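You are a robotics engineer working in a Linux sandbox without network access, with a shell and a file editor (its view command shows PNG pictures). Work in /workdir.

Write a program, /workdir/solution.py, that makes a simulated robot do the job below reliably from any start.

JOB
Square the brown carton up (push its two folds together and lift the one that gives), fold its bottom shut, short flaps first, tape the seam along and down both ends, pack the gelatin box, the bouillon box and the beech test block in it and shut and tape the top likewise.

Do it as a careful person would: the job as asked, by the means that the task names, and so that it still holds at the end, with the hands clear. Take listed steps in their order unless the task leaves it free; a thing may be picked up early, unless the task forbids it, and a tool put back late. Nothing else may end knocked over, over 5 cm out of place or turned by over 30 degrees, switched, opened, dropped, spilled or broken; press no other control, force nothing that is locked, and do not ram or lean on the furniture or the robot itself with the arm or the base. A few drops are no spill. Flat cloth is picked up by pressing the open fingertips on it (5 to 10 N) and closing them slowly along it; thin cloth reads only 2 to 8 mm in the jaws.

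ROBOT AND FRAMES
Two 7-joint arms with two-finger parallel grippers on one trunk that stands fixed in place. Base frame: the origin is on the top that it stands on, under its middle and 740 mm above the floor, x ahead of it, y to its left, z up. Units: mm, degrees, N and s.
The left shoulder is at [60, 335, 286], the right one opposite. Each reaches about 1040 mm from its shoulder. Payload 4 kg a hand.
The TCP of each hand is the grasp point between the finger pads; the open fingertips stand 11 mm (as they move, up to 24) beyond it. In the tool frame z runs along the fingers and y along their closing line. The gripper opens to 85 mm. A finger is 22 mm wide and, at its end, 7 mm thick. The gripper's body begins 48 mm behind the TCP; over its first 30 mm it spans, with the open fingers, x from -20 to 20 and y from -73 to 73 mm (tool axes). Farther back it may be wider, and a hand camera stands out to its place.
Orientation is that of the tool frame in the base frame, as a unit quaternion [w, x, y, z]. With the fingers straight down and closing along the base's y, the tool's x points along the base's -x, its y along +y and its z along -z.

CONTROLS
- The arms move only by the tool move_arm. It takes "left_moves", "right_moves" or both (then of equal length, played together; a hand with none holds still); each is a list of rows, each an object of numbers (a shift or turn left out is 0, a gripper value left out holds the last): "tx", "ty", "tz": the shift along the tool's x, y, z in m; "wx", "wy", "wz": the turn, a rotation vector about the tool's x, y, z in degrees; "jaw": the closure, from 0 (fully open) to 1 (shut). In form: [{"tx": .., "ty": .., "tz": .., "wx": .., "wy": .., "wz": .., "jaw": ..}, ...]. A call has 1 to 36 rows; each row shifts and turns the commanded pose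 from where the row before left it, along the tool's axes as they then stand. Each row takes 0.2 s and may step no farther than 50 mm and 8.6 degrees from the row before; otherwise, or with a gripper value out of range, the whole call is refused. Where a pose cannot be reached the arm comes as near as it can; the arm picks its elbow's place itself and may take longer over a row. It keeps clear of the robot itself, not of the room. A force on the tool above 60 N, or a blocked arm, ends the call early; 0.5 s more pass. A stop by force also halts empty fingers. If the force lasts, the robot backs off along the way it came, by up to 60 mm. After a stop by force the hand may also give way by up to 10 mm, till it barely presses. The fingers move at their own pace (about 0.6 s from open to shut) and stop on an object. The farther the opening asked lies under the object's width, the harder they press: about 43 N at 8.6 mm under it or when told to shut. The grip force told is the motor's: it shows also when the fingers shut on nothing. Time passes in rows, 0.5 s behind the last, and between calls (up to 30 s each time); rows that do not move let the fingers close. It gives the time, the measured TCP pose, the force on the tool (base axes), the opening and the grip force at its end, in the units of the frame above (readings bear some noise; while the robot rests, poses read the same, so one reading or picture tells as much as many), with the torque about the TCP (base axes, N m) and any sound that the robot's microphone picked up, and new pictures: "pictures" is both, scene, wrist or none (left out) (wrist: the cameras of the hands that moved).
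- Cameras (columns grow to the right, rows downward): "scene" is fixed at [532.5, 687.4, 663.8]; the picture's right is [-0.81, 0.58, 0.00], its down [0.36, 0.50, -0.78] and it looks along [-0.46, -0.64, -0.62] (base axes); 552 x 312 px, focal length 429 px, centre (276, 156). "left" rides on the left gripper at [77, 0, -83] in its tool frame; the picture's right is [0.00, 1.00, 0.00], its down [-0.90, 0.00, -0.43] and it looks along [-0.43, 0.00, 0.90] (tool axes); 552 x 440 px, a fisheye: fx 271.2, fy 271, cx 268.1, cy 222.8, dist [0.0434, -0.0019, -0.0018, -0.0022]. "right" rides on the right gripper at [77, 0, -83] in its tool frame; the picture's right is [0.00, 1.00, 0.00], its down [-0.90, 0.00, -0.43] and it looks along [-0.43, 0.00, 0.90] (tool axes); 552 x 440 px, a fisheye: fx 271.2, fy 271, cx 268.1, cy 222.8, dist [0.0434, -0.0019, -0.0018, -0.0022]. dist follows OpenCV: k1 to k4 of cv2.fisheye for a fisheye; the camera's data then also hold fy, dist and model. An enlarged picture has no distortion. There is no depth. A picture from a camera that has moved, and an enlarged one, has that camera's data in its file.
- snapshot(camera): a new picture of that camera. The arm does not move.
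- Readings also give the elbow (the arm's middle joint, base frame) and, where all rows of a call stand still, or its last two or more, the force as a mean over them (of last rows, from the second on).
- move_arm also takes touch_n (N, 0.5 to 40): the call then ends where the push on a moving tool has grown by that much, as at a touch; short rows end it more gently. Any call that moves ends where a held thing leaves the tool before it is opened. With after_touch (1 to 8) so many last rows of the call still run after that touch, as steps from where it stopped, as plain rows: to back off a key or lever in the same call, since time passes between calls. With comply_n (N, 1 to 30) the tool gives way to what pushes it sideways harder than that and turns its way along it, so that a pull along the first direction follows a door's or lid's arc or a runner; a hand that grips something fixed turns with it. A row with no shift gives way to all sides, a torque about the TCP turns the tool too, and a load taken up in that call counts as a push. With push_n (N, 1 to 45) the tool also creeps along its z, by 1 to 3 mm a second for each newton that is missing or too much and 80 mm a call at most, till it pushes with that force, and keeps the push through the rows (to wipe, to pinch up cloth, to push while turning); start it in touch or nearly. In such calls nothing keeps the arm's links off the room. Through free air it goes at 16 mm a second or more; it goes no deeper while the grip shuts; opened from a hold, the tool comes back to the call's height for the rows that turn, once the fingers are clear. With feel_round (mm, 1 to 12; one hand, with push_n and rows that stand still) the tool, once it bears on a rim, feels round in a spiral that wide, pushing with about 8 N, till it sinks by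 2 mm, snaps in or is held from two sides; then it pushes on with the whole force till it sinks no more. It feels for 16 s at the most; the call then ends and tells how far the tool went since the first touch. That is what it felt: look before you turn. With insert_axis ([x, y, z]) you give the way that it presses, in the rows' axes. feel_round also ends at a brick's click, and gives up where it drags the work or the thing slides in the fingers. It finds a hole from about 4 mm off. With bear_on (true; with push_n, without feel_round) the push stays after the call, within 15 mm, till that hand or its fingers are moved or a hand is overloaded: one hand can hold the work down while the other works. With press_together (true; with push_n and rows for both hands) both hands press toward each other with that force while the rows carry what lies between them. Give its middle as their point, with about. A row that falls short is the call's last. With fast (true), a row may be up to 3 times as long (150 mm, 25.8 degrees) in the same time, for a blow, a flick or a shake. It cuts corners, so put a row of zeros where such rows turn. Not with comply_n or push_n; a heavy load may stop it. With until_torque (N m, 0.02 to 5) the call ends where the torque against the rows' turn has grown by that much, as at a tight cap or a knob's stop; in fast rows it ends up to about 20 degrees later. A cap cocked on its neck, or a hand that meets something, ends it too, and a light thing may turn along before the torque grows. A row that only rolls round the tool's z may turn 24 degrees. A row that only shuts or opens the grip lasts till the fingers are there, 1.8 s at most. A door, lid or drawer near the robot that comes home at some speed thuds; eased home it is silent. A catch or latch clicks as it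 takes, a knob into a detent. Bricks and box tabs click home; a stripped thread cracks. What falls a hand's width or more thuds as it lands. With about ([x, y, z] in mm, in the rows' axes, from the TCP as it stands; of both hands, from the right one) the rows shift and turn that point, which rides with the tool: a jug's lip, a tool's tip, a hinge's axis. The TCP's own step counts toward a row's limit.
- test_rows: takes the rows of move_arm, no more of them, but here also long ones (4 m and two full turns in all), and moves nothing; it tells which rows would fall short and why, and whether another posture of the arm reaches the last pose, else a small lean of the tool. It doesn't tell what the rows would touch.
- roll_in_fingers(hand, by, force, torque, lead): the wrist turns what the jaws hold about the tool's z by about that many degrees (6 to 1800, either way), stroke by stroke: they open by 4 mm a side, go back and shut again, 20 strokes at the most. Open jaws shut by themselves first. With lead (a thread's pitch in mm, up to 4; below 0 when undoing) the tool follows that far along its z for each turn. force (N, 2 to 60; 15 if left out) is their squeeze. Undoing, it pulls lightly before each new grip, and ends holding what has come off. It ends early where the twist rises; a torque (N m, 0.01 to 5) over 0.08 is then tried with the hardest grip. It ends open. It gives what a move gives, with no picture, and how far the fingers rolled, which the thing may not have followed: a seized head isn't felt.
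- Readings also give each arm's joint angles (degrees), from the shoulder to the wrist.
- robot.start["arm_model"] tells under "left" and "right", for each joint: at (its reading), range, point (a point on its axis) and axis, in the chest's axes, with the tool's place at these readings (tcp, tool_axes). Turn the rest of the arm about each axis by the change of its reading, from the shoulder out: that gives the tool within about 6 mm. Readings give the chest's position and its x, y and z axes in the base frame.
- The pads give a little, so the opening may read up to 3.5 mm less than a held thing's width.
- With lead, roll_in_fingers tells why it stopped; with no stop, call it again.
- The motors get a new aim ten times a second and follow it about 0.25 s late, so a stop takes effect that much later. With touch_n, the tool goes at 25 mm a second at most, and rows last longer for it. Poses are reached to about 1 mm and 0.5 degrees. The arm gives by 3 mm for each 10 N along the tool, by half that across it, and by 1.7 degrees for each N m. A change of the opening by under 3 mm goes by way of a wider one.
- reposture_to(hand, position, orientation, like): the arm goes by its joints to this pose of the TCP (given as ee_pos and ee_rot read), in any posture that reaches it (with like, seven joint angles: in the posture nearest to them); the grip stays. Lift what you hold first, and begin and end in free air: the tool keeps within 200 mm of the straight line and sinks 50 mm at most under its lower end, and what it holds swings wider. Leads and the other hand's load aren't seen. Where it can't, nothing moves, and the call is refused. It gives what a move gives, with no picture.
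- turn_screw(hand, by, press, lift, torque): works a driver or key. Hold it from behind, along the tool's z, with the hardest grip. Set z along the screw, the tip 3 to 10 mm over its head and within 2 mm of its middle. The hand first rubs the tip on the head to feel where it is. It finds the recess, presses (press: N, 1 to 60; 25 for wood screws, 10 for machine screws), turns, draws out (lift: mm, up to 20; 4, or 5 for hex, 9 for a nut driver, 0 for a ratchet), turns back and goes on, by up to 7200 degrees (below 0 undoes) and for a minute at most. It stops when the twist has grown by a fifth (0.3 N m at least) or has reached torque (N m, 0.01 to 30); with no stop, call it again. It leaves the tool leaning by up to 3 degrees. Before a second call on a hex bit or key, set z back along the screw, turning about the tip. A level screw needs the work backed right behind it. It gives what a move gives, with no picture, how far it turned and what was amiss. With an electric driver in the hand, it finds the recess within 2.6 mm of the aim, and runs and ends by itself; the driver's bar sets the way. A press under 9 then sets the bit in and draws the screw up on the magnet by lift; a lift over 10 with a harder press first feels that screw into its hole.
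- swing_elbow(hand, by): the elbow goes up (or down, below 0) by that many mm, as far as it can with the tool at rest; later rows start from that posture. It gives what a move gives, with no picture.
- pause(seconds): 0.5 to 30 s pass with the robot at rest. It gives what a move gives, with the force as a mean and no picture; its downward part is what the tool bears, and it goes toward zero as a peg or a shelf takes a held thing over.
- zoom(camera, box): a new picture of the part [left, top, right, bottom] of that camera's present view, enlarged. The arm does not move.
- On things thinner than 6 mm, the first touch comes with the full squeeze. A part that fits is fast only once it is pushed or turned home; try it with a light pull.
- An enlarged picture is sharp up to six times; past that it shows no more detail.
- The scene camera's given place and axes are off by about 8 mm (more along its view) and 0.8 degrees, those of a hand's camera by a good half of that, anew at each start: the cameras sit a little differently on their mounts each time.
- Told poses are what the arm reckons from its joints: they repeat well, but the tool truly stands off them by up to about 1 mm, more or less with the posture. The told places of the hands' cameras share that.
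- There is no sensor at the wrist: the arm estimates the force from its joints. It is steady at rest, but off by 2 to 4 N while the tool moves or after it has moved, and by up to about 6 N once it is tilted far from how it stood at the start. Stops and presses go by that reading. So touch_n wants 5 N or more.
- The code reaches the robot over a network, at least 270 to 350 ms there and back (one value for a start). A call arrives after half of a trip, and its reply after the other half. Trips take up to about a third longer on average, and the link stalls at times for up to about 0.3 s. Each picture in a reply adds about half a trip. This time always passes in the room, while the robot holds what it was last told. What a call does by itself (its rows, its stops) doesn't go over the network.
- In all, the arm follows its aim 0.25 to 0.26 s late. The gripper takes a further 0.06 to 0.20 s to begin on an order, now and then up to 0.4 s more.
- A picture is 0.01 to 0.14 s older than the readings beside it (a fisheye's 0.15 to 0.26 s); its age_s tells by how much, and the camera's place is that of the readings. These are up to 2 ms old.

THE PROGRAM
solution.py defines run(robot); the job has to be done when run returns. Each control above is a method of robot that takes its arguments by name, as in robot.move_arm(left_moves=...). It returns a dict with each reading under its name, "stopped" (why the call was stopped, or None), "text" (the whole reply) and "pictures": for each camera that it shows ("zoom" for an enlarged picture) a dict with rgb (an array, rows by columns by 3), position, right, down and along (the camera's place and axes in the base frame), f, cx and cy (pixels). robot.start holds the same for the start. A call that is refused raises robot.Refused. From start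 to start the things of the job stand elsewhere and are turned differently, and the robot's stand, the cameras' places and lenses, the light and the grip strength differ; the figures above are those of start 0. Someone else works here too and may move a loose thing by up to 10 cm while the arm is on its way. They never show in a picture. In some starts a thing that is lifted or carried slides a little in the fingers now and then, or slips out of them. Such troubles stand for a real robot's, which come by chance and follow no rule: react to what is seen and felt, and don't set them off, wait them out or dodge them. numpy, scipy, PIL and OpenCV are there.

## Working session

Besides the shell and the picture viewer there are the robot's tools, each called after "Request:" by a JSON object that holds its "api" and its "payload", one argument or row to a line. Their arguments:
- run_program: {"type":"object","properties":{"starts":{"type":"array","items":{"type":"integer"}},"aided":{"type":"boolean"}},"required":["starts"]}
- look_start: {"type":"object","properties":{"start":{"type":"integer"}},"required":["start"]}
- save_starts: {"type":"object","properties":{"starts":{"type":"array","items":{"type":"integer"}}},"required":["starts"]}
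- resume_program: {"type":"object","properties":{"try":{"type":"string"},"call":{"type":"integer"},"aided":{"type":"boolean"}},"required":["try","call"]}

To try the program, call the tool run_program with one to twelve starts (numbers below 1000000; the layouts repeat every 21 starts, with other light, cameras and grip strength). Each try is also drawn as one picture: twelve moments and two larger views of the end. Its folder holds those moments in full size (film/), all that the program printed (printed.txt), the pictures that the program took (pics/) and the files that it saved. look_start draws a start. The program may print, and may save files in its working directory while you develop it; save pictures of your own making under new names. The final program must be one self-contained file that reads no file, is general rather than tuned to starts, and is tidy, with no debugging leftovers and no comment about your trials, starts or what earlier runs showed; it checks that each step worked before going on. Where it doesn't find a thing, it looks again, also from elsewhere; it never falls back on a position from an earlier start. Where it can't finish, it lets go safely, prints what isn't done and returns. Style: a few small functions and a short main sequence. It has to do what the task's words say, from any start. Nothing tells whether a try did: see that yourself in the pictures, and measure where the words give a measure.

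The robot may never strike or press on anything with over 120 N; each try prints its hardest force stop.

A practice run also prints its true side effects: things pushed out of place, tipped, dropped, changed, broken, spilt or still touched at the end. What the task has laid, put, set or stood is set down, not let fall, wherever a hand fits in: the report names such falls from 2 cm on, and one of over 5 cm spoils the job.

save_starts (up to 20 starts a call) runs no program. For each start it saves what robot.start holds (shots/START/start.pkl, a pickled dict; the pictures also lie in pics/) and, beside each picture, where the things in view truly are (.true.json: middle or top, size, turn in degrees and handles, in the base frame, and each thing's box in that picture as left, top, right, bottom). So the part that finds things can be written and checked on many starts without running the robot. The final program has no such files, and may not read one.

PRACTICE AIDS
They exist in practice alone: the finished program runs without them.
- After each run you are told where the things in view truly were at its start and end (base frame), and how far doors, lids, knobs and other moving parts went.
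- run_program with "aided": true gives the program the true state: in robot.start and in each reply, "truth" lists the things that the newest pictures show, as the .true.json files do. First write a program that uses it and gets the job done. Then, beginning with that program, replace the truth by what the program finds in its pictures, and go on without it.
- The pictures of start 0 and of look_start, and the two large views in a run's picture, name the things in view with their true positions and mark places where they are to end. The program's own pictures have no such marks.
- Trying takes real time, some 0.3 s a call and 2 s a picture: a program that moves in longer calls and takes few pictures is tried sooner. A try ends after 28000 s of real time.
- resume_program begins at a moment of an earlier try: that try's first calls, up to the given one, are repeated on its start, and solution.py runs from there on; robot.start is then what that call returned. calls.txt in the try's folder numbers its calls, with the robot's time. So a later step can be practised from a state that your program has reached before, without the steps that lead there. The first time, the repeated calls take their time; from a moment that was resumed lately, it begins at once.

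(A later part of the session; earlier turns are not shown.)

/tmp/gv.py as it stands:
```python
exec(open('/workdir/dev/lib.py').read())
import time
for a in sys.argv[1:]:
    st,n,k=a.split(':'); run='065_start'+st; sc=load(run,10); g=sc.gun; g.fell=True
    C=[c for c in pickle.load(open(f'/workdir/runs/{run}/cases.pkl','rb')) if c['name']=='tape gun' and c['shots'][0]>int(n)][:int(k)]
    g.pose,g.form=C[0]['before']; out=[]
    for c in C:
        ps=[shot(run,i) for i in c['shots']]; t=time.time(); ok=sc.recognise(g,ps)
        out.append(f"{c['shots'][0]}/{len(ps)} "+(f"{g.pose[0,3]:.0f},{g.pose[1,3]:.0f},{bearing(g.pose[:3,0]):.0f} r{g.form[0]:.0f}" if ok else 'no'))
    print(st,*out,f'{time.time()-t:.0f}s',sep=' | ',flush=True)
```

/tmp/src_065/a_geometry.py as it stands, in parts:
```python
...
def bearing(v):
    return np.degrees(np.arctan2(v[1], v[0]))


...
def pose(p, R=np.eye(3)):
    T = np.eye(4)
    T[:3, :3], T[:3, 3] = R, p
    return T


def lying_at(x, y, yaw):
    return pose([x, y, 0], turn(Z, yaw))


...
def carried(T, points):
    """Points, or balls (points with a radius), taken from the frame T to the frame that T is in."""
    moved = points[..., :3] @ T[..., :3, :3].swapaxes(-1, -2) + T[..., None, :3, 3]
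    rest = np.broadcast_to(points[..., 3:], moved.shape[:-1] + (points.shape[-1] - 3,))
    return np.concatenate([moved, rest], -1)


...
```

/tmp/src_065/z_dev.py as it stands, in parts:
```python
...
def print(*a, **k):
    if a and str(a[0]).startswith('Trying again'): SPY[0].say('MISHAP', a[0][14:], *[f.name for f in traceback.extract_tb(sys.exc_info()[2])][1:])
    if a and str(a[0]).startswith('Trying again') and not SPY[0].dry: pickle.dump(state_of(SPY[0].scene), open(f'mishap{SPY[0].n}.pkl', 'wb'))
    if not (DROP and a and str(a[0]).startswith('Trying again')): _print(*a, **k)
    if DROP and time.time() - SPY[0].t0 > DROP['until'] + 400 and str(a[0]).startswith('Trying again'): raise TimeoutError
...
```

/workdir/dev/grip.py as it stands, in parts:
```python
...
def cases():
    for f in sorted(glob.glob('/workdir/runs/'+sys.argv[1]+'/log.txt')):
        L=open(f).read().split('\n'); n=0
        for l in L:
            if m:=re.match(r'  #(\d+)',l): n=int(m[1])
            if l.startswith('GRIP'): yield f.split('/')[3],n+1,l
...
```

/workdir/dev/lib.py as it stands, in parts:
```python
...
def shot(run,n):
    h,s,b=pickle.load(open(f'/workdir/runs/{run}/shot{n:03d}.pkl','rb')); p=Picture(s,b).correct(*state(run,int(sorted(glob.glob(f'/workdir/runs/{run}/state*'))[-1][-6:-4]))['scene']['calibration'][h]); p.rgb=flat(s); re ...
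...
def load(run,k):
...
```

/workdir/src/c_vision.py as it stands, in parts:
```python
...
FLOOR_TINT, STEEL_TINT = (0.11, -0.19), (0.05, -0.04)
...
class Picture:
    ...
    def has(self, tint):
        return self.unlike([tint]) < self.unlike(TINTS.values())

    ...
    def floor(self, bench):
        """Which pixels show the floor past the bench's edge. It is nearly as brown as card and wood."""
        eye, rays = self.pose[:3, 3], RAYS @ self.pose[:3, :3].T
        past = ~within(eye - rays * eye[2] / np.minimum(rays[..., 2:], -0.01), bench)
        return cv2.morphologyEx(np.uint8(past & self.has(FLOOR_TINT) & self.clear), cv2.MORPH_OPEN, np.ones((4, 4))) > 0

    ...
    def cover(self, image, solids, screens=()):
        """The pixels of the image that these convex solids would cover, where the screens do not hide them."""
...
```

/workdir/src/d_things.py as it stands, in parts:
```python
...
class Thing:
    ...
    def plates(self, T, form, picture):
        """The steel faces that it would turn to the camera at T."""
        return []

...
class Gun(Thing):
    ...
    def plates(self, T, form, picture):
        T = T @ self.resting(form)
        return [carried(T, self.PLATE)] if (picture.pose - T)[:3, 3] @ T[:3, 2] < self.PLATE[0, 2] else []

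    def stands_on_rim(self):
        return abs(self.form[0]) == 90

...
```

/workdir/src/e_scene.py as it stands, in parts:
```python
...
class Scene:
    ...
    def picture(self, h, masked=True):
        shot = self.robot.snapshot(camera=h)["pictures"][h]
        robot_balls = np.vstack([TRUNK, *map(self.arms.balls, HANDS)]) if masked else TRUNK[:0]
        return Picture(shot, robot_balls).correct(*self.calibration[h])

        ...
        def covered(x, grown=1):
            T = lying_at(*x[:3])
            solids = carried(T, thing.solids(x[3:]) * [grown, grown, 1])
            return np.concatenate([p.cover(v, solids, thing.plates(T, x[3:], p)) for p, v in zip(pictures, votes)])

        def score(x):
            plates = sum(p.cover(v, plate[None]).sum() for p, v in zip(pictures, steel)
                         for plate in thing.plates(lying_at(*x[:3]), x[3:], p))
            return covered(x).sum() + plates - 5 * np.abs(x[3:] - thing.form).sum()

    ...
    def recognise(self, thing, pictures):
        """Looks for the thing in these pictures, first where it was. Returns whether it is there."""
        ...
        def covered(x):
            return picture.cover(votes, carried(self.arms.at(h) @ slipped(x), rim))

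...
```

```bash
cd /workdir; cat /tmp/gv.sh; cat dev/gunpics.py; cat dev/mk.sh; cat dev/mm.sh
```

```text
export OMP_NUM_THREADS=1
(python3 /tmp/gv.py 77:361:2 84:371:5 86:252:4 76:294:3 79:266:2 > /tmp/g0.txt 2>&1 & python3 /tmp/gv.py 73:390:1 73:271:2 75:231:3 82:240:2 98:189:3 80:348:2 77:237:2 > /tmp/g1.txt 2>&1; wait); cat /tmp/g0.txt /tmp/g1.txt
"""gunpics.py run:call ... : the two best views of the gun, at the first sighting after that call"""
exec(open('/workdir/dev/lib.py').read())
cols=[]
for a in sys.argv[1:]:
    st,n=a.split(':'); run=st if '_' in st else '065_start'+st
    for l in open(f'/workdir/runs/{run}/log.txt'):
        m=re.match(r'see tape gun (\[.*?\]) ok=True .* at \[(.*?)\] (\S+) \[(.*?)\]',l)
        if m and eval(m[1])[0]>=int(n): break
    g=Gun(); g.pose=lying_at(*map(float,m[2].split()),float(m[3])); g.form=np.array(m[4].split(),float); c=carried(g.pose,g.bounds()[0][None])
    ps=[shot(run,k) for k in eval(m[1])]; ps.sort(key=lambda p:-p.cover(p.clear,carried(g.pose,g.solids(g.form))).sum()); ims=[]
    for p in (ps*2)[:2]:
        u=p.pixels(c)[0]; r=190*FOCAL/((c[0]-p.pose[:3,3])@p.pose[:3,2]); k=110/r
        im=cv2.warpAffine(p.rgb,np.array([[k,0,110-k*u[0]],[0,k,110-k*u[1]]]),(220,220),flags=cv2.INTER_CUBIC)
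        for s in carried(g.pose,g.solids(g.form))[[0,-1]]: cv2.polylines(im,[cv2.convexHull((((p.pixels(s)-u)*k+110)*16).astype(np.int32))],True,(0,255,0),1,cv2.LINE_AA,4)
        ims.append(im)
    im=np.vstack(ims); cv2.putText(im,a,(4,18),0,.6,(255,255,0),2); cols.append(im)
cv2.imwrite('/tmp/v.png',np.hstack(cols)[...,::-1])
#!/bin/bash
# mk.sh 'RESUME=..;STOP=..'  -> development build
cd /workdir; echo "STRICT=True; DROP={}; EXP=None; RESUME=None; STOP=99; USE_TRUTH=True; RETRY=False; WATCH=(); WATCH_HANDS=(); $1" > dev/config.py; cat src/*.py | sed -e "/^exec(open('.workdir.dev.config.py/{r dev/config.py" -e 'd}' > solution.py; python3 -m py_compile solution.py
#!/bin/bash
# mm.sh : reads lines "RUN FROM TO [python]" and runs marg.py on each
cd /workdir; export OMP_NUM_THREADS=1
xargs -d '\n' -P2 -I{} bash -c 'set -f; o=$(timeout 500 python3 dev/marg.py $0 2>&1 | grep -v -e WHY -e prefix -e "trunk other" | tr "\n" " "); echo "$o"' {} | sed -E 's/ +/ /g; s/reached 18 call [0-9]+ clock//; s/sc.site=lying_at//; s/real [0-9]+//'
```

```bash
cd /workdir; cat /tmp/gv.py; cat dev/lib.py | head -80; sed -n 1,260p src/e_scene.py
```

```text
exec(open('/workdir/dev/lib.py').read())
import time
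for a in sys.argv[1:]:
    st,n,k=a.split(':'); run='065_start'+st; sc=load(run,10); g=sc.gun; g.fell=True
    C=[c for c in pickle.load(open(f'/workdir/runs/{run}/cases.pkl','rb')) if c['name']=='tape gun' and c['shots'][0]>int(n)][:int(k)]
    g.pose,g.form=C[0]['before']; out=[]
    for c in C:
        ps=[shot(run,i) for i in c['shots']]; t=time.time(); ok=sc.recognise(g,ps)
        out.append(f"{c['shots'][0]}/{len(ps)} "+(f"{g.pose[0,3]:.0f},{g.pose[1,3]:.0f},{bearing(g.pose[:3,0]):.0f} r{g.form[0]:.0f}" if ok else 'no'))
    print(st,*out,f'{time.time()-t:.0f}s',sep=' | ',flush=True)
import sys,glob,pickle,json
for f in sorted(glob.glob('/workdir/src/[a-y]*.py')): exec(compile(open(f).read(),f,'exec'))
np.set_printoptions(precision=1,suppress=True,linewidth=170)
def state(run,k): return pickle.load(open(f'/workdir/runs/{run}/state{k:02d}.pkl','rb'))
def shot(run,n):
    h,s,b=pickle.load(open(f'/workdir/runs/{run}/shot{n:03d}.pkl','rb')); p=Picture(s,b).correct(*state(run,int(sorted(glob.glob(f'/workdir/runs/{run}/state*'))[-1][-6:-4]))['scene']['calibration'][h]); p.rgb=flat(s); return p
def flat(s):
    angle=np.arccos(RAYS[...,2]); scale=np.polyval([*s['dist'][::-1],1],angle**2)/np.sinc(angle/np.pi)
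    return cv2.remap(s['rgb'],(RAYS[...,:2]*scale[...,None]*(s['f'],s['fy'])+(s['cx'],s['cy'])).astype(np.float32),None,cv2.INTER_CUBIC)
def pic(path):
    s=json.load(open(path[:-4]+'.json')); s['rgb']=cv2.imread(path)[...,::-1].copy(); return s
def load(run,k):
    import types
    st=state(run,k); sc=Scene(types.SimpleNamespace(start=st['start'])); a=sc.arms
    a.reply,a.aim,a.furniture=st['reply'],dict(st['aim']),st['furniture']; sc.__dict__.update(st['scene'])
    for t,(T,form,stance,there) in zip(list(a.things),st['things']):
        t.pose,t.form=T,form if len(form)==len(t.form) else t.form
        if stance: t.stance=stance
    a.bench=sc.bench; sc.gun.home=sc.gun.pose; sc.flat_place=lying_at(215,0,90) if sc.gun_hand=='left' else lying_at(230,0,-90)
    return sc
def best(arms,h,path,n=150):
    ch=arms.chain[h]; path=subdivided([path],40,10)[0]; runs=ch.follow(path,np.random.RandomState(0).uniform(ch.low,ch.high,(n,7))*0.85)
    if not len(runs): return 0,-99,-99,None
    play=np.minimum(runs-ch.low,ch.high-runs).min((1,2)); room=arms.clearance(h,runs.reshape(-1,7),True,True).reshape(len(runs),-1).min(1)
    i=np.argmax(np.minimum(play,room/2)); return len(runs),round(play[i]),round(room[i]),runs[i]
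def overlay(p,thing,T=None,form=None,colour=(0,255,0),im=None):
    im=p.rgb.copy() if im is None else im
    for s in carried(thing.pose if T is None else T,thing.solids(thing.form if form is None else form)):
        cv2.polylines(im,[cv2.convexHull((p.pixels(s)*16).astype(np.int32))],True,colour,1,cv2.LINE_AA,4)
    return im
# ---------------------------------------------------------------- finding things

CELL = 8
GRID = np.dstack([*np.mgrid[-960:960:CELL, -960:960:CELL], np.zeros((1920 // CELL,) * 2)])
UNSEEN = [(X, 610, 2000), (-X, 90, 2000), (Y, 700, 2000), (-Y, 700, 2000), (X, 380, 280)]   # side, distance, height
SURVEY = [([200, 180, 560], [60, 150, 0], -X),               # eye, target and up of the left hand's views
          ([220, 60, 450], [100, 380, 0], -Y),
          ([330, 370, 450], [120, 90, 0], X - Y),
          ([420, 200, 440], [130, 130, 0], X + Y)]


def colour_cast(picture):
    """By how much the bench's tint in this picture differs from its own."""
    in_view = (norm(GRID - 100 * X, axis=2) < 280) & (picture.sample(picture.clear, GRID) == 1)
    tints = picture.sample(picture.tint, GRID)[in_view]
    bluer_half = tints[np.argsort(tints @ [1, -1])[:len(tints) // 2]]
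    return np.median(bluer_half, 0) - TINTS["bench"]


def without_specks(mask, least_width):
    disc = cv2.getStructuringElement(cv2.MORPH_ELLIPSE, (least_width // CELL | 1,) * 2)
    return cv2.morphologyEx(np.uint8(mask), cv2.MORPH_OPEN, disc)


def largest_patch(mask):
    _, labels, stats, _ = cv2.connectedComponentsWithStats(without_specks(mask, 100))
    return labels == 1 + np.argmax(np.r_[stats[1:, cv2.CC_STAT_AREA], 0])


def leaning_board(T, left, right, front):
    return spanning(T @ pose(front * Y, turn(X, -22)), [left, 0, 0], [right, 250, 305])


class Scene:
    """Knows where the bench and the things are, and looks for them with the hands' cameras."""

    def __init__(self, robot):
        self.robot, self.arms = robot, Arms(robot)
        self.carton, self.gun = Carton(), Gun()
        self.items = [Item("gelatin box", "purple", [85, 54, 30], (-1, -23, 90)),
                      Item("bouillon box", "green", [75, 46, 32], (1, -25, 90)),
                      Item("beech test block", "brown", [40, 60, 35], (0, 47, -90))]
        self.arms.things = [self.carton, self.gun, *self.items]
        self.arms.furniture = [(pose(out * (reach + 1000)), np.array([1000, 1000, height])) for out, reach, height in UNSEEN]
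        self.calibration = {}
        self.bench = self.open_bench = self.flat_place = self.site = self.gun_hand = None

    def loose_items(self):
        return [item for item in self.items if item in self.arms.things]

    def picture(self, h, masked=True):
        shot = self.robot.snapshot(camera=h)["pictures"][h]
        robot_balls = np.vstack([TRUNK, *map(self.arms.balls, HANDS)]) if masked else TRUNK[:0]
        return Picture(shot, robot_balls).correct(*self.calibration[h])

    def picture_from(self, h, T):
        self.arms.reach({h: [T]})
        return self.picture(h)

    def look_round(self, h):
        self.arms.rest(OTHER[h])
        return [self.picture_from(h, view(*np.array(row) * [1, SIDE[h], 1])) for row in SURVEY]

    def survey(self):
        """Calibrates both cameras, maps the bench, finds the things and picks the place to work at."""
        arms, pictures = self.arms, []
        arms.move({h: shifted(arms.aim[h], (400 - arms.aim[h][2, 3]) * Z) for h in HANDS})
        for h in sorted(HANDS, key=lambda h: SIDE[h] * arms.aim[h][1, 3]):
            self.calibration[h] = np.eye(4), 0
            own = self.look_round(h)
            self.calibration[h] = mount_error(own), colour_cast(own[0])
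            pictures += [p.correct(*self.calibration[h]) for p in own]
        self.take_stock(pictures)

    def take_stock(self, pictures):
        self.map_bench(pictures)
        self.find_all(pictures)
        self.gun.home = self.gun.pose
        self.gun_hand = "left" if self.gun.pose[1, 3] > 0 else "right"
        self.site, x = (lying_at(230, -88, 0), 215) if self.gun_hand == "left" else (lying_at(234, 85, -90), 230)
        self.flat_place = lying_at(x, 0, np.copysign(90, self.carton.pose[1, 0]))

    def map_bench(self, pictures):
        """Finds the bench and the instruction board on it. Behind and beside the bench the arms keep out."""
        def share(masks):
            seen = np.sum([p.sample(mask & p.clear, GRID) for p, mask in zip(pictures, masks)], 0)
            return seen / np.maximum(looks, 1)

        looks = np.sum([p.sample(p.clear, GRID) for p in pictures], 0)
        blue, brown = share(p.tint @ [-1, 1] > 0.1 for p in pictures), share(p.votes(["brown"]) > 0 for p in pictures)
        top = without_specks(cv2.morphologyEx(np.uint8(blue > 0.5), cv2.MORPH_CLOSE, np.ones((3, 3))), 110) > 0
        centre, size, angle = cv2.minAreaRect(GRID[top][:, :2].astype(np.float32))
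        T, (long, short) = lying_at(*centre, angle + 90 * (size[0] < size[1])), np.sort(size)[::-1] / 2
        self.bench = self.arms.bench = T, np.array([long, short, 0])
        card = largest_patch(within(GRID, self.bench) & (brown > 0.7))
        board = GRID[largest_patch(within(GRID, self.bench, -20) & (blue < 0.35) & (looks > 0.9) & ~card)]
        T = T @ lying_at(0, 0, 180 * (carried(inv(T), GRID[card])[:, 1].mean() > 0))     # y toward the wall
        far = np.sign(T[:3, 0] @ T[:3, 3])
        self.arms.furniture = [spanning(T, [-2000, short, 0], [2000, 2000, 2000]),
                               spanning(T, [far * long, -2000, 0], [far * 2000, 2000, 2000]),
                               spanning(T, [-far * (long + 150), -2000, 0], [-far * 2000, 0, 45]),
                               leaning_board(T, -far * (long + 255), -far * 2000, 50)]
        self.open_bench = within(GRID, self.bench)
        if len(board):
            def front(frame):
                points = carried(inv(frame), board)
                return points[points[:, 1] < points[:, 1].min() + 50]

            T = max((T @ lying_at(0, 0, yaw) for yaw in range(-30, 31, 2)), key=lambda frame: len(front(frame)))
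            (left, y, _), (right, _, _) = front(T).min(0) - CELL, front(T).max(0) + CELL
            self.arms.furniture.append(leaning_board(T, left, right, y))
            self.open_bench &= ~within(GRID, spanning(T, [left - 20, y - 20, 0], [right + 20, 2000, 0]))

    def votes(self, thing, picture):
        """The picture's votes for the thing, without those of the pixels that other things account for."""
        votes = picture.votes(thing.colours)
        if thing is self.gun:
            votes[picture.votes(["brown"]) > 0] = 0             # sheen pales the tape
        votes[picture.floor(self.bench)] = -1
        for other in self.arms.standing():
            if other.name != thing.name:
                solids = carried(other.pose, other.solids(other.form) * [1.04, 1.04, 1])
                votes.flat[picture.cover(PIXELS, solids)] = 0
        return votes

    def fit(self, thing, pictures, guesses, rigid=False):
        """Fits the thing's outline to its colours in the pictures. Returns its pose and form, or None."""
        votes = [self.votes(thing, p) for p in pictures]
        steel = [(0.6 * p.has(STEEL_TINT) - 0.3) * (v < 0) - (v > 0) for p, v in zip(pictures, votes)]

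        def covered(x, grown=1):
            T = lying_at(*x[:3])
            solids = carried(T, thing.solids(x[3:]) * [grown, grown, 1])
            return np.concatenate([p.cover(v, solids, thing.plates(T, x[3:], p)) for p, v in zip(pictures, votes)])

        def score(x):
            plates = sum(p.cover(v, plate[None]).sum() for p, v in zip(pictures, steel)
                         for plate in thing.plates(lying_at(*x[:3]), x[3:], p))
            return covered(x).sum() + plates - 5 * np.abs(x[3:] - thing.form).sum()

        def best(form):
            starts = sorted((np.r_[T[:2, 3], bearing(T[:3, 0]), form] for T in guesses), key=score)
            return climb(score, max((climb(score, x, steps, 0) for x in starts[-3:]), key=score), steps, 4)

        steps = [8, 8, 4, *np.multiply(thing.give, not rigid)]
        x = best(thing.form)
        for other in map(best, thing.stances() if thing.fell else []):
            x = other if score(other) > score(x) + 0.1 * abs(score(x)) else x
        inner, outer = covered(x), covered(x, 1.4)
        filled = (inner > 0).sum() / max(100, (inner != 0).sum())
        spilt = ((outer > 0.8).sum() - (inner > 0.8).sum()) / max(100, (outer != 0).sum() - (inner != 0).sum())
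        on_bench = within(carried(lying_at(*x[:3]), thing.middle()[None]), self.bench, 120 if thing.fell else 20).all()
        return (lying_at(*x[:3]), x[3:]) if on_bench and filled > 0.5 and spilt < 0.5 else None

    def likely_poses(self, thing, pictures):
        """Poses round the spot of the bench that looks most like the thing."""
        centre, half = thing.bounds()
        votes = np.array([p.sample(self.votes(thing, p), GRID + centre[2] * Z) for p in pictures])
        share = np.maximum(votes, 0).sum(0) / (np.abs(votes).sum(0) + 0.1) * self.open_bench
        spread = np.sqrt(half[0] * half[1]) / CELL
        blob = cv2.GaussianBlur(share, (0, 0), 0.6 * spread) - 1.3 * cv2.GaussianBlur(share, (0, 0), 1.6 * spread)
        x, y, _ = GRID.reshape(-1, 3)[blob.argmax()]
        return [lying_at(x, y, yaw) @ pose(-thing.middle()) for yaw in range(0, 360, 20)]

    def recognise(self, thing, pictures):
        """Looks for the thing in these pictures, first where it was. Returns whether it is there."""
        guesses = [thing.pose] + (self.likely_poses(thing, pictures) if thing.fell else [])
        found = thing.pose is not None and self.fit(thing, pictures, guesses)
        if not found:
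            found = self.fit(thing, pictures, self.likely_poses(thing, pictures))
            if found and thing is self.carton and found[1][0] < 15:
                found = self.slots_first(found[0], pictures), found[1]
        if found:
            thing.pose, thing.form = found
        return bool(found)

    @staticmethod
    def slots_first(T, pictures):
        """Turns the flat carton's pose so that x points from the slots in its upper layer to the fold that gives."""
        lines = np.array([[[x, y, 12] for y in np.r_[-115:-60:5, 65:120:5]] for x in np.arange(-12, 13) - (LENGTH - WIDTH) / 2])

        def darkness(T):
            greys = [np.median(p.sample(p.grey, carried(T, lines)), axis=1) for p in pictures
                     if p.sample(p.clear, carried(T, lines)).mean() > 0.9]
            return np.mean([np.median(grey) - grey.min() for grey in greys] or 0)

        return max((T, T @ lying_at(0, 0, 180)), key=darkness)

    def find(self, thing, pictures):
        """Finds the thing in these pictures, or else by looking round."""
        if self.recognise(thing, pictures):
            return
        if not any(self.recognise(thing, self.look_round(h)) for h in HANDS if h not in self.arms.held):
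            raise Failed(f"the {thing.name} is nowhere to be seen")

    def find_all(self, pictures):
        for thing in self.arms.things:
            if thing in self.items and self.gun.fell and within(thing.top()[None], self.gun.box(), 30).all():
                self.recognise(thing, pictures)                 # it may be hidden till the gun is taken off it
            else:
                self.find(thing, pictures)

    def is_packed(self, item, picture):
        """Whether a picture into the carton shows the item. If so it no longer counts as a thing on the bench."""
        floor = picture.cover(PIXELS, carried(self.carton.pose, slab(30 * Z, [LENGTH - 30, WIDTH - 30, 0])[None]))
        own, grey = picture.votes(item.colours).flat[floor] > 0, picture.grey.flat[floor]
        if "brown" in item.colours:
            own &= grey > 1.3 * np.median(grey[own])            # wood is lighter than card in its own shade
        if own.mean() > 0.02:
            self.arms.things.remove(item)
        return item not in self.arms.things

    def core_in_hand(self, h):
        """Where the red core of the gun's roll shows, in the frame of the hand that holds the gun."""
        picture, core = self.picture(h, masked=False), inv(self.arms.held[h][1]) @ self.gun.core
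        votes, rim = picture.votes(["red"]), Gun.CORE_RADIUS * heading(np.arange(0, 360, 15)[None, :, None])
        sight = axes((inv(core) @ CAMERA)[:3, 3], Y)

        def slipped(x):
            return core @ pose(sight @ x[:3], turn(Y, x[3]))

        def covered(x):
            return picture.cover(votes, carried(self.arms.at(h) @ slipped(x), rim))

        x = climb(lambda x: covered(x).sum(), np.zeros(4), [4, 4, 8, 2], 4)
        seen = covered(x)
        return slipped(x) if seen.sum() > 0.7 * seen.size and near(slipped(x), core, 60, 25) else core

    def grip_on_gun(self, h):
        """Looks how the gun sits in the hand, as it may slide and tip between the fingers."""
        grip = self.gun.core @ inv(self.core_in_hand(h))
        self.arms.held[h] = self.gun, grip
        return grip

    def look_at_carton(self):
        """Finds the carton from both sides, or with the one hand that is free."""
        centre, pictures = self.site[:3, 3], []
        for h in sorted(set(HANDS) - set(self.arms.held), key=lambda h: SIDE[h] * self.arms.aim[h][1, 3]):
            out = np.array([110, 240 * SIDE[h], 0])
            pictures.append(self.picture_from(h, view(centre + out + 500 * Z, centre + 80 * Z, out)))
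        self.find(self.carton, pictures)

    def approach(self, thing, plan, like=None):
        """Takes the hands to the starts of the paths that plan() gives, and makes sure that the thing is still there."""
        paths, place, form = plan(), thing.pose, thing.form
        self.arms.reach(paths, like)
        seen = self.recognise(thing, [self.picture(h) for h in paths]) and near(place, thing.pose, 15, 10)
        if thing is self.carton:
            thing.pose, thing.form = place, form                # from so near it is seen less well than before
            if not seen:
                self.look_at_carton()
                if seen := near(place, thing.pose, 15, 10):
                    self.arms.rest(*set(HANDS) - set(paths))
                    self.arms.reach(plan(), like)
        if not seen or (thing.fell and not np.allclose(thing.form, form, atol=6)):
            raise Failed(f"the {thing.name} is not where it was")
        return plan()
```

```bash
cd /workdir; grep -n "cases" -B12 -A6 src/z_dev.py | head -80; for s in 77 76 73; do echo == $s; grep -E "^see |DROP|drop|Failed|fail" runs/065_start$s/log.txt | tail -n 28 | cut -c1-170; done
```

```text
76-    def is_packed(s, item, p):
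77-        ok = Scene.is_packed(s, item, p); s.robot.say("PACKED", item.name, p.n, ok); return ok
78-    def recognise(s, thing, pictures):
79-        if s.robot.dry: return True
80-        before = thing.pose, thing.form.copy(); t0 = time.process_time()
81-        ok = Scene.recognise(s, thing, pictures); seen = thing.pose, thing.form
82-        if before[0] is not None: thing.pose, thing.form = before
83-        true = true_state(s.robot, thing, min(p.n for p in pictures)); thing.pose, thing.form = seen
84-        msg = f"see {thing.name} {[p.n for p in pictures]} ok={ok} {time.process_time()-t0:.1f}s"
85-        if ok: msg += f" at {thing.pose[:2,3]} {bearing(thing.pose[:3,0]):.1f} {thing.form}"
86-        if true and ok: D = inv(true[0]) @ thing.pose; msg += f" ERR {D[:2,3]} {bearing(D[:3,0]):.1f} true form {true[1]}"
87-        s.robot.say(msg)
88:        s.cases.append(dict(name=thing.name, stance=getattr(thing, 'stance', None), before=before, true=true, shots=[p.n for p in pictures], step=s.step))
89-        if USE_TRUTH and true: thing.pose, thing.form = true; return True
90-        if USE_TRUTH and before[0] is not None: thing.pose, thing.form = before; return True
91-        return ok
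92-_print = print
93-def print(*a, **k):
94-    if a and str(a[0]).startswith('Trying again'): SPY[0].say('MISHAP', a[0][14:], *[f.name for f in traceback.extract_tb(sys.exc_info()[2])][1:])
--
116-        t.pose, t.form = T, form if len(form) == len(t.form) else t.form
117-        if stance: t.stance = stance
118-        if not there: a.things.remove(t)
119-    scene.gun.home, a.bench = scene.gun.pose, scene.bench
120-    scene.flat_place = lying_at(215, 0, 90) if scene.gun_hand == 'left' else lying_at(230, 0, -90)
121-    return scene
122-def run(robot, resume=None, stop=None):
123-    resume, stop = resume or RESUME, stop or STOP
124-    spy = SPY[0] = Spy(robot); k0 = 0; t0 = time.time()
125-    if resume:
126-        k0 = resume[1]; scene = restore(spy, pickle.load(open(glob.glob(f'/workdir/runs/{resume[0]}')[0] + f'/state{k0:02d}.pkl', 'rb')))
127-    else: scene = DevScene(spy)
128:    spy.scene = scene; scene.cases = []; spy.focus = lambda: next(((scene.arms.at(h) @ inv(g) @ (Gun.ROLLER if t is scene.gun else np.eye(4)))[:3, 3] for h, (t, g) in scene.arms.held.items()), scene.carton.box()[0][:3, 3])
129-    if EXP:
130-        scene.arms.reply = robot.start; scene.arms.aim = {h: scene.arms.at(h) for h in HANDS}; scene.step = k0
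131-        g = dict(globals(), scene=scene, spy=spy, robot=robot, arms=scene.arms, carton=scene.carton)
132-        try: exec(open(f'/workdir/dev/{EXP}.py').read(), g)
133-        except Exception: spy.say(traceback.format_exc(limit=-4)); print('EXP FAILED')
134-        return
135-    for k, (name, step) in enumerate([*steps(scene), ('end', None)]):
136-        if k < k0: continue
137-        if not spy.dry: pickle.dump(state_of(scene), open(f'state{k:02d}.pkl', 'wb'))
138-        if k >= stop or not step: break
139-        scene.step = k; spy.say(f"STEP {k} {name}: call {spy.n} clock {scene.arms.reply['clock']:.0f} real {time.time()-t0:.0f}")
140-        try:
141-            attempt(scene, step, 1 if spy.dry else RETRY or 1)
142-            while DROP and k == 10 and time.time() - t0 < DROP['until'] - 60:
143-                spy.say('ONCE MORE'); scene.carton.taped_as = None; attempt(scene, step, RETRY)
144-        except Exception as e:
145-            spy.say(traceback.format_exc(limit=-4)); print('FAILED', k, name, repr(e)[:200]); break
146-        finally:
147:            if not spy.dry: pickle.dump(scene.cases, open('cases.pkl', 'wb'))
148-    if not spy.dry:
149-        with suppress(Failed, robot.Refused): let_go(scene)
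150-    print('reached', k, 'call', spy.n, 'clock', round(scene.arms.reply['clock']), 'real', round(time.time() - t0))
151-_is_taped = is_taped
152-def is_taped(carton, p, end):
153-    ok = _is_taped(carton, p, end); SPY[0].say('TAPED', end, p.n, ok); pickle.dump((carton.pose, carton.stance, end), open(f'taped{p.n}.pkl', 'wb')); return ok or not STRICT
== 77
see gelatin box [373, 375, 377, 379, 382, 384, 386, 388] ok=True 1.3s at [431.5 304. ] -45.5 [85. 54. 30.]
see bouillon box [373, 375, 377, 379, 382, 384, 386, 388] ok=True 1.3s at [ -32. -114.] 43.5 [75. 46. 32.]
see beech test block [373, 375, 377, 379, 382, 384, 386, 388] ok=True 1.3s at [ -2. 284.] -68.8 [40. 60. 35.]
see tape gun [394] ok=True 1.1s at [-123.4  188.5] -10.8 [0. 0.]
see carton [404, 406, 408, 410, 413, 415, 417, 419] ok=True 1.7s at [251.   84.5] -90.7 [89.5 90.  53.5]
see carton [404, 406, 408, 410, 413, 415, 417, 419] ok=True 1.6s at [251.   84.5] -90.7 [89.5 90.  53.5]
see tape gun [404, 406, 408, 410, 413, 415, 417, 419] ok=True 6.2s at [-117.9  195.1] -3.2 [-90. -19.]
see gelatin box [404, 406, 408, 410, 413, 415, 417, 419] ok=True 1.4s at [431.5 304. ] -45.5 [85. 54. 30.]
see bouillon box [404, 406, 408, 410, 413, 415, 417, 419] ok=True 1.3s at [ -32.  -113.5] 42.8 [75. 46. 32.]
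see beech test block [404, 406, 408, 410, 413, 415, 417, 419] ok=True 1.4s at [ -2. 284.] -65.8 [40. 60. 35.]
see tape gun [424] ok=True 1.1s at [-123.4  189.5] -11.2 [0. 0.]
see carton [434, 436, 438, 440, 443, 445, 447, 449] ok=True 1.9s at [250.5  84.5] -91.0 [88.8 90.  54. ]
see carton [434, 436, 438, 440, 443, 445, 447, 449] ok=True 1.9s at [250.5  84.5] -91.0 [88.8 90.  54. ]
see tape gun [434, 436, 438, 440, 443, 445, 447, 449] ok=True 6.0s at [-115.9  195.1] -3.5 [-90. -19.]
see gelatin box [434, 436, 438, 440, 443, 445, 447, 449] ok=True 1.4s at [431.5 303.5] -45.8 [85. 54. 30.]
see bouillon box [434, 436, 438, 440, 443, 445, 447, 449] ok=True 1.3s at [ -32.  -113.5] 45.8 [75. 46. 32.]
see beech test block [434, 436, 438, 440, 443, 445, 447, 449] ok=True 1.3s at [ -2. 283.] -69.8 [40. 60. 35.]
see tape gun [454] ok=True 1.1s at [-122.   186.7] -10.0 [0. 0.]
see carton [464, 466, 468, 470, 473, 475, 477, 479] ok=True 1.6s at [250.5  84.5] -90.5 [89.2 90.  53. ]
see carton [464, 466, 468, 470, 473, 475, 477, 479] ok=True 1.5s at [250.5  84.5] -90.5 [89.2 90.  53. ]
see tape gun [464, 466, 468, 470, 473, 475, 477, 479] ok=True 6.2s at [-116.9  195.1] -3.2 [-90. -19.]
see gelatin box [464, 466, 468, 470, 473, 475, 477, 479] ok=True 1.4s at [431.5 303.5] -45.8 [85. 54. 30.]
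see bouillon box [464, 466, 468, 470, 473, 475, 477, 479] ok=True 1.4s at [ -32.5 -113.5] 43.2 [75. 46. 32.]
see beech test block [464, 466, 468, 470, 473, 475, 477, 479] ok=True 1.4s at [ -2. 284.] -68.8 [40. 60. 35.]
see tape gun [484] ok=True 1.0s at [-122.9  188. ] -10.5 [0. 0.]
    raise Failed(f"the {thing.name} is not where it was")
<run_path>.Failed: the tape gun is not where it was
    if DROP and time.time() - SPY[0].t0 > DROP['until'] + 400 and str(a[0]).startswith('Trying again'): raise TimeoutError
== 76
see carton [161, 163] ok=True 0.3s at [215.1 -60.1] 91.5 [78.  0.  0.]
see carton [172, 173] ok=True 0.4s at [223.1 -61.1] 92.0 [76.  0.  0.]
see carton [183, 188] ok=True 0.3s at [252.6  -0.3] 89.0 [93.  0.  0.]
see carton [193] ok=True 0.3s at [252.6  -0.8] 89.2 [91.8  0.   0. ]
see carton [200, 202] ok=True 0.4s at [243.  -88.5] 0.5 [83.5  0.   1.5]
see carton [205] ok=True 0.4s at [242.5 -88.5] 0.0 [82.2  0.  -0.5]
see carton [212, 214] ok=True 0.4s at [233.5 -88. ] 0.0 [78.2  0.   2.5]
see carton [218, 219] ok=True 0.4s at [235.5 -88. ] 0.0 [76.2  0.   2. ]
see carton [229, 230] ok=True 0.5s at [233.5 -87.5] 0.5 [89.8 90.   1.5]
see carton [235, 237] ok=True 0.5s at [235.5 -89.5] 0.8 [88.5 90.  46. ]
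see tape gun [246] ok=True 0.3s at [-249.2  505.5] -125.0 [0. 0.]
see carton [253] ok=True 0.3s at [237.  -90.5] 0.0 [89. 90. 44.]
SIMULATED DROP gun at [350. -58. 429.] tilt 86.0
see carton [303, 305, 307, 309, 312, 314, 316, 318] ok=True 2.1s at [ 236. -187.] -29.2 [88.2 90.  85. ]
see carton [303, 305, 307, 309, 312, 314, 316, 318] ok=True 1.8s at [ 236. -187.] -29.2 [88.2 90.  85. ]
see tape gun [303, 305, 307, 309, 312, 314, 316, 318] ok=True 6.5s at [ 63.3 -18.6] 58.0 [180.   0.]
see gelatin box [303, 305, 307, 309, 312, 314, 316, 318] ok=True 1.5s at [  -0.5 -144.5] 135.5 [85. 54. 30.]
see bouillon box [303, 305, 307, 309, 312, 314, 316, 318] ok=True 1.5s at [-209.5  113. ] -135.3 [75. 46. 32.]
see beech test block [303, 305, 307, 309, 312, 314, 316, 318] ok=True 1.5s at [417. -15.] 1.0 [40. 60. 35.]
see tape gun [324] ok=True 1.0s at [ 60.8 -23.6] 58.2 [180.   0.]
see tape gun [329] ok=True 1.0s at [115.9 -58.6] 59.0 [180.   0.]
see tape gun [334] ok=True 1.1s at [115.9 -56.6] 58.0 [180.   0.]
see tape gun [339] ok=True 1.0s at [149.9   1.5] 58.0 [180.   0.]
see tape gun [344] ok=True 1.0s at [148.9   4.5] 58.0 [180.   0.]
see tape gun [359] ok=True 0.9s at [-246.2  510.5] -124.5 [180.   0.]
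see tape gun [365] ok=True 1.0s at [-245.2  511.5] -124.5 [180.   0.]
see tape gun [400] ok=True 0.3s at [-247.7  511. ] -123.0 [0. 0.]
see carton [406, 410] ok=True 0.5s at [ 235. -188.] -28.8 [87.2 90.  85. ]
== 73
see carton [329, 331, 333, 335, 338, 340, 342, 344] ok=True 1.7s at [238. -91.] 3.3 [86.  90.  86.5]
see tape gun [329, 331, 333, 335, 338, 340, 342, 344] ok=True 2.0s at [-59.4 193.1] -18.7 [0. 0.]
see gelatin box [329, 331, 333, 335, 338, 340, 342, 344] ok=True 1.5s at [  -2.  -160.5] -134.0 [85. 54. 30.]
see bouillon box [329, 331, 333, 335, 338, 340, 342, 344] ok=True 1.4s at [-171.    72.5] -49.8 [75. 46. 32.]
see beech test block [329, 331, 333, 335, 338, 340, 342, 344] ok=True 1.5s at [416. -15.] 0.0 [40. 60. 35.]
see tape gun [348] ok=True 0.3s at [-58.4 192.1] -19.2 [0. 0.]
see tape gun [362] ok=True 0.3s at [-249.   504.2] -123.2 [0. 0.]
see carton [368, 372] ok=True 0.5s at [237. -93.] 2.8 [87.8 90.  86.5]
see tape gun [376] ok=True 0.3s at [-250.   502.2] -123.2 [0. 0.]
see carton [383] ok=True 0.3s at [237. -93.] 2.3 [87.8 90.  86.5]
SIMULATED DROP gun at [-56. 100. 230.] tilt 33.0
see carton [402, 404, 406, 408, 411, 413, 415, 417] ok=True 1.9s at [238. -93.] 3.0 [86.5 90.  85.5]
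see carton [402, 404, 406, 408, 411, 413, 415, 417] ok=True 1.7s at [238. -93.] 3.0 [86.5 90.  85.5]
see tape gun [402, 404, 406, 408, 411, 413, 415, 417] ok=True 6.2s at [-184.7   47.9] 41.7 [-90. -19.]
see gelatin box [402, 404, 406, 408, 411, 413, 415, 417] ok=True 1.5s at [  -1.5 -160.5] -133.2 [85. 54. 30.]
see bouillon box [402, 404, 406, 408, 411, 413, 415, 417] ok=False 4.4s
see bouillon box [420, 422, 424, 426] ok=False 2.0s
see bouillon box [429, 431, 433, 435] ok=False 2.1s
see carton [441, 443, 445, 447, 450, 452, 454, 456] ok=True 1.6s at [238. -93.] 3.0 [86.  90.  86.5]
see carton [441, 443, 445, 447, 450, 452, 454, 456] ok=True 1.4s at [238. -93.] 3.0 [86.  90.  86.5]
see tape gun [441, 443, 445, 447, 450, 452, 454, 456] ok=True 5.8s at [-184.2   47.9] 41.7 [-90. -19.]
see gelatin box [441, 443, 445, 447, 450, 452, 454, 456] ok=True 1.3s at [  -1.5 -161. ] -134.5 [85. 54. 30.]
see bouillon box [441, 443, 445, 447, 450, 452, 454, 456] ok=False 4.3s
see bouillon box [459, 461, 463, 465] ok=False 2.1s
see bouillon box [468, 470, 472, 474] ok=False 2.1s
    raise Failed(f"the {thing.name} is nowhere to be seen")
<run_path>.Failed: the bouillon box is nowhere to be seen
    if DROP and time.time() - SPY[0].t0 > DROP['until'] + 400 and str(a[0]).startswith('Trying again'): raise TimeoutError
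```

```bash
cd /workdir; cat > /tmp/gv.py <<'EOF'
import os
exec(open('/workdir/dev/lib.py').read().replace('/workdir/src/',os.environ.get('SRC','/workdir/src')+'/'))
import time
for a in sys.argv[1:]:
    st,n,k=a.split(':'); run='065_start'+st; sc=load(run,10); g=sc.gun; g.fell=True
    by={t.name:t for t in sc.arms.things}
    L=[re.match(r'see (.*?) (\[.*?\]) ok=(\w+) \S+( at \[(.*?)\] (\S+) \[(.*?)\])?',l) for l in open(f'/workdir/runs/{run}/log.txt') if l.startswith('see ')]
    C=[c for c in pickle.load(open(f'/workdir/runs/{run}/cases.pkl','rb')) if c['name']=='tape gun' and c['shots'][0]>int(n)][:int(k)]
    g.pose,g.form=C[0]['before']; out=[]
    for c in C:
        for m in L:
            if m[1]!='tape gun' and m[4] and eval(m[2])[0]<=c['shots'][0] and m[1] in by:
                by[m[1]].pose=lying_at(*map(float,m[5].split()),float(m[6])); by[m[1]].form=np.array(m[7].split(),float)
        ps=[shot(run,i) for i in c['shots']]; t=time.time(); ok=sc.recognise(g,ps)
        out.append(f"{c['shots'][0]}/{len(ps)} "+(f"{g.pose[0,3]:.0f},{g.pose[1,3]:.0f},{bearing(g.pose[:3,0]):.0f} r{g.form[0]:.0f}" if ok else 'no'))
    print(st,*out,f'{time.time()-t:.0f}s',sep=' | ',flush=True)
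EOF
time bash /tmp/gv.sh
```

```text
77 | 373/8 no | 394/1 59,148,8 r90 | 1s
84 | 380/8 119,79,-108 r180 | 424/1 40,-13,72 r180 | 429/1 38,-13,72 r180 | 437/1 40,-13,72 r180 | 447/8 31,-9,68 r180 | 9s
86 | 264/8 no | 282/4 no | 315/1 287,70,109 r90 | 324/8 219,257,-67 r90 | 10s
76 | 303/8 no | 324/1 138,32,-165 r-90 | 329/1 116,-55,58 r180 | 1s
79 | 280/8 no | 298/4 344,-271,98 r0 | 8s
73 | 402/8 -182,47,41 r-90 | 11s
73 | 282/8 -50,191,-19 r0 | 301/1 -47,190,-20 r0 | 1s
75 | 241/8 -202,48,-82 r0 | 259/4 -199,20,-83 r0 | 298/8 -195,35,-56 r-90 | 9s
82 | 250/8 -198,181,-6 r-90 | 291/1 -194,183,-10 r-90 | 1s
98 | 199/8 337,-173,84 r0 | 241/1 343,-162,83 r0 | 251/8 338,-168,83 r0 | 9s
80 | 358/8 -122,-85,-59 r0 | 396/1 -114,-91,-55 r0 | 1s
77 | 250/8 136,662,-61 r-90 | 290/1 143,651,-53 r0 | 1s
real	2m21.756s
user	3m46.418s
sys	0m3.094s
```

```bash
cd /workdir; cp /tmp/src_065/c_vision.py src/c_vision.py; python3 - <<'EOF'
import sys; sys.path.insert(0,'dev'); from rep import rep
rep('''        votes[picture.floor(self.bench)] = -1
        for other in''','''        votes[picture.floor(self.bench)] = -1
        if thing is self.gun and thing.fell:
            votes[picture.has(STEEL_TINT)] = 0                  # its side plate may be on top
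        for other in''')
rep('''        steel = [(0.6 * p.has(STEEL_TINT) - 0.3) * (v < 0) - (v > 0) for p, v in zip(pictures, votes)]
''','')
rep('''            T = lying_at(*x[:3])
            solids = carried(T, thing.solids(x[3:]) * [grown, grown, 1])
            return np.concatenate([p.cover(v, solids, thing.plates(T, x[3:], p)) for p, v in zip(pictures, votes)])
''','''            solids = carried(lying_at(*x[:3]), thing.solids(x[3:]) * [grown, grown, 1])
            return np.concatenate([p.cover(v, solids) for p, v in zip(pictures, votes)])
''')
rep('''            plates = sum(p.cover(v, plate[None]).sum() for p, v in zip(pictures, steel)
                         for plate in thing.plates(lying_at(*x[:3]), x[3:], p))
            return covered(x).sum() + plates - 5 * np.abs(x[3:] - thing.form).sum()
''','''            return covered(x).sum() - 5 * np.abs(x[3:] - thing.form).sum()

        def merit(x):
            return score(x) + sum(p.cover(p.clear * (p.has(STEEL_TINT) - 0.5) - (v > 0), plate[None]).sum()
                                  for p, v in zip(pictures, votes) for plate in thing.plates(lying_at(*x[:3]), x[3:], p))
''')
rep('''            x = other if score(other) > score(x) + 0.1 * abs(score(x)) else x''','''            x = other if merit(other) > merit(x) + 0.1 * abs(merit(x)) else x''')
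EOF
cat > /tmp/gv.sh <<'EOF'
export OMP_NUM_THREADS=1
(python3 /tmp/gv.py 77:361:2 84:371:3 86:252:3 76:294:2 79:266:2 > /tmp/g0.txt 2>&1 & python3 /tmp/gv.py 73:390:1 73:271:2 75:231:2 82:240:2 98:189:2 80:348:2 77:237:2 > /tmp/g1.txt 2>&1; wait); cat /tmp/g0.txt /tmp/g1.txt
EOF
time bash /tmp/gv.sh
```

```text
77 | 373/8 -119,191,-8 r0 | 394/1 -123,187,-10 r0 | 1s
84 | 380/8 13,0,39 r0 | 424/1 25,-5,41 r0 | 429/1 -16,33,22 r0 | 1s
86 | 264/8 no | 282/4 187,343,100 r90 | 315/1 211,290,114 r0 | 1s
76 | 303/8 63,-19,58 r180 | 324/1 61,-24,58 r180 | 2s
79 | 280/8 no | 298/4 322,-406,-123 r0 | 4s
73 | 402/8 -315,-119,50 r90 | 8s
73 | 282/8 -49,189,-19 r0 | 301/1 -47,189,-20 r0 | 1s
75 | 241/8 no | 259/4 -192,30,-56 r-90 | 4s
82 | 250/8 -202,182,-6 r-90 | 291/1 -194,181,-8 r-90 | 1s
98 | 199/8 338,-171,82 r0 | 241/1 342,-164,82 r0 | 1s
80 | 358/8 -126,-81,-60 r0 | 396/1 -118,-89,-54 r0 | 1s
77 | 250/8 266,688,-118 r0 | 290/1 265,689,-114 r0 | 1s
real	1m24.517s
user	2m35.900s
sys	0m5.619s
```

```bash
cd /workdir; python3 - <<'EOF'
import sys; sys.path.insert(0,'dev'); from rep import rep
rep('''

        def merit(x):
            return score(x) + sum(p.cover(p.clear * (p.has(STEEL_TINT) - 0.5) - (v > 0), plate[None]).sum()
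                                  for p, v in zip(pictures, votes) for plate in thing.plates(lying_at(*x[:3]), x[3:], p))
''','\n')
rep('''            x = other if merit(other) > merit(x) + 0.1 * abs(merit(x)) else x''','''            x = other if score(other) > score(x) + 0.1 * abs(score(x)) else x''')
EOF
cp /tmp/src_065/d_things.py src/d_things.py; python3 - <<'EOF'
import sys; sys.path.insert(0,'dev'); from rep import rep
rep('''    def stances(self):
        return [(0, 0), (90, -7)''','''    def stands_on_rim(self):
        return abs(self.form[0]) == 90

    def stances(self):
        return [(0, 0), (90, -7)''')
EOF
diff -ru /tmp/src_065 src | grep -E '^[+-]' ; dev/mk.sh ''; time (printf '062_start67 1 18\n062_start77 1 18\n' | dev/mm.sh)
```

```text
--- /tmp/src_065/d_things.py	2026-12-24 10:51:36.891509406 +0000
+++ src/d_things.py	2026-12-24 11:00:19.227672116 +0000
+    def stands_on_rim(self):
+        return abs(self.form[0]) == 90
+
--- /tmp/src_065/e_scene.py	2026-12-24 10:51:36.891570166 +0000
+++ src/e_scene.py	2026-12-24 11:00:19.194501207 +0000
-            self.find(thing, pictures)
+            if thing in self.items and self.gun.fell and within(thing.top()[None], self.gun.box(), 30).all():
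+                self.recognise(thing, pictures)                 # it may be hidden till the gun is taken off it
+            else:
+                self.find(thing, pictures)
-        return slipped(x) if covered(x).mean() > 0.7 and near(slipped(x), core, 60, 25) else core
+        seen = covered(x)
+        return slipped(x) if seen.sum() > 0.7 * seen.size and near(slipped(x), core, 60, 25) else core
--- /tmp/src_065/f_job.py	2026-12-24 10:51:36.891543646 +0000
+++ src/f_job.py	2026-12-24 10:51:36.949938123 +0000
-    arms, hands = scene.arms, nearer_first(thing.pose)
+    arms, hands, shut = scene.arms, nearer_first(thing.pose), hand_balls(0)
-        if arms.gap_to_things(carried(np.array(path()), hand_balls(0)), thing) > 0 and arms.can(h, path(), room):
+        hand = carried(np.array(path()), shut)
+        if (arms.gap_to_things(hand, thing) > 0 and ball_gap(hand[1, shut[:, 2] < -40], carried(thing.pose, thing.balls())) > 8
+                and arms.can(h, path(), room)):
-    arms.feel({h: shifted(path[1], 15 * Z)})
-    arms.move({h: shifted(path[1], -10 * Z)}, step=3, touch_n=6)
+    arms.feel({h: shifted(path[1], 75 * Z)})
+    if arms.move({h: shifted(path[1], 15 * Z)}, step=5, touch_n=11):        # it may lie on top of something
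+        arms.move({h: shifted(path[1], -10 * Z)}, step=3, touch_n=6)
-    """Pushes the gun off the rim of its roll and onto its side plate."""
+    """Pushes the gun off the rim of its roll, if possible onto its side plate."""
-    h, path = begin_stroke(scene, gun, way, [toward_plate])
+    balls = carried(gun.pose, gun.balls())
+    h, path = begin_stroke(scene, gun, way, [by for by in (toward_plate, -toward_plate)
+                                             if scene.arms.room(carried(pose(by), balls)) > 0])
-    end_stroke(scene, gun, h, toward_plate)
+    end_stroke(scene, gun, h, (path[2] - path[1])[:3, 3] * [0.5, 0.5, 0])
-    if abs(gun.form[0]) == 90:
-        tip_gun_over(scene)
+    if gun.stands_on_rim():
+        with suppress(OutOfReach):
+            tip_gun_over(scene)
-        if grips := [(h, grip) for h in hands for grip in options if can_take(arms, h, gun, gun.pose, grip)]:
+        if grips := [(h, grip) for h in hands for grip in options
+                     if not gun.stands_on_rim() and can_take(arms, h, gun, gun.pose, grip)]:
start77  1053  5push.r:r2F4@11 6squa.l:j4r22 10pick.r:r-11F0@11 [10tap r45 z440 39s] 11roll.r:r-5tap@11 14pick.l:r5T@19 [15bee r0 z285 13s] 16bend.r:r4F4@23 17pick.r:j4r61 [17tap r45 z373 31s] 
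start67  1150  [10tap l45 z439 35s] 14pick.r:r-1T@9 [14bou r0 z276 11s] [17tap l45 z384 32s] near6hr-bee:5 near11cr-bee:-1 
real	2m40.627s
user	4m14.844s
sys	0m1.284s
```

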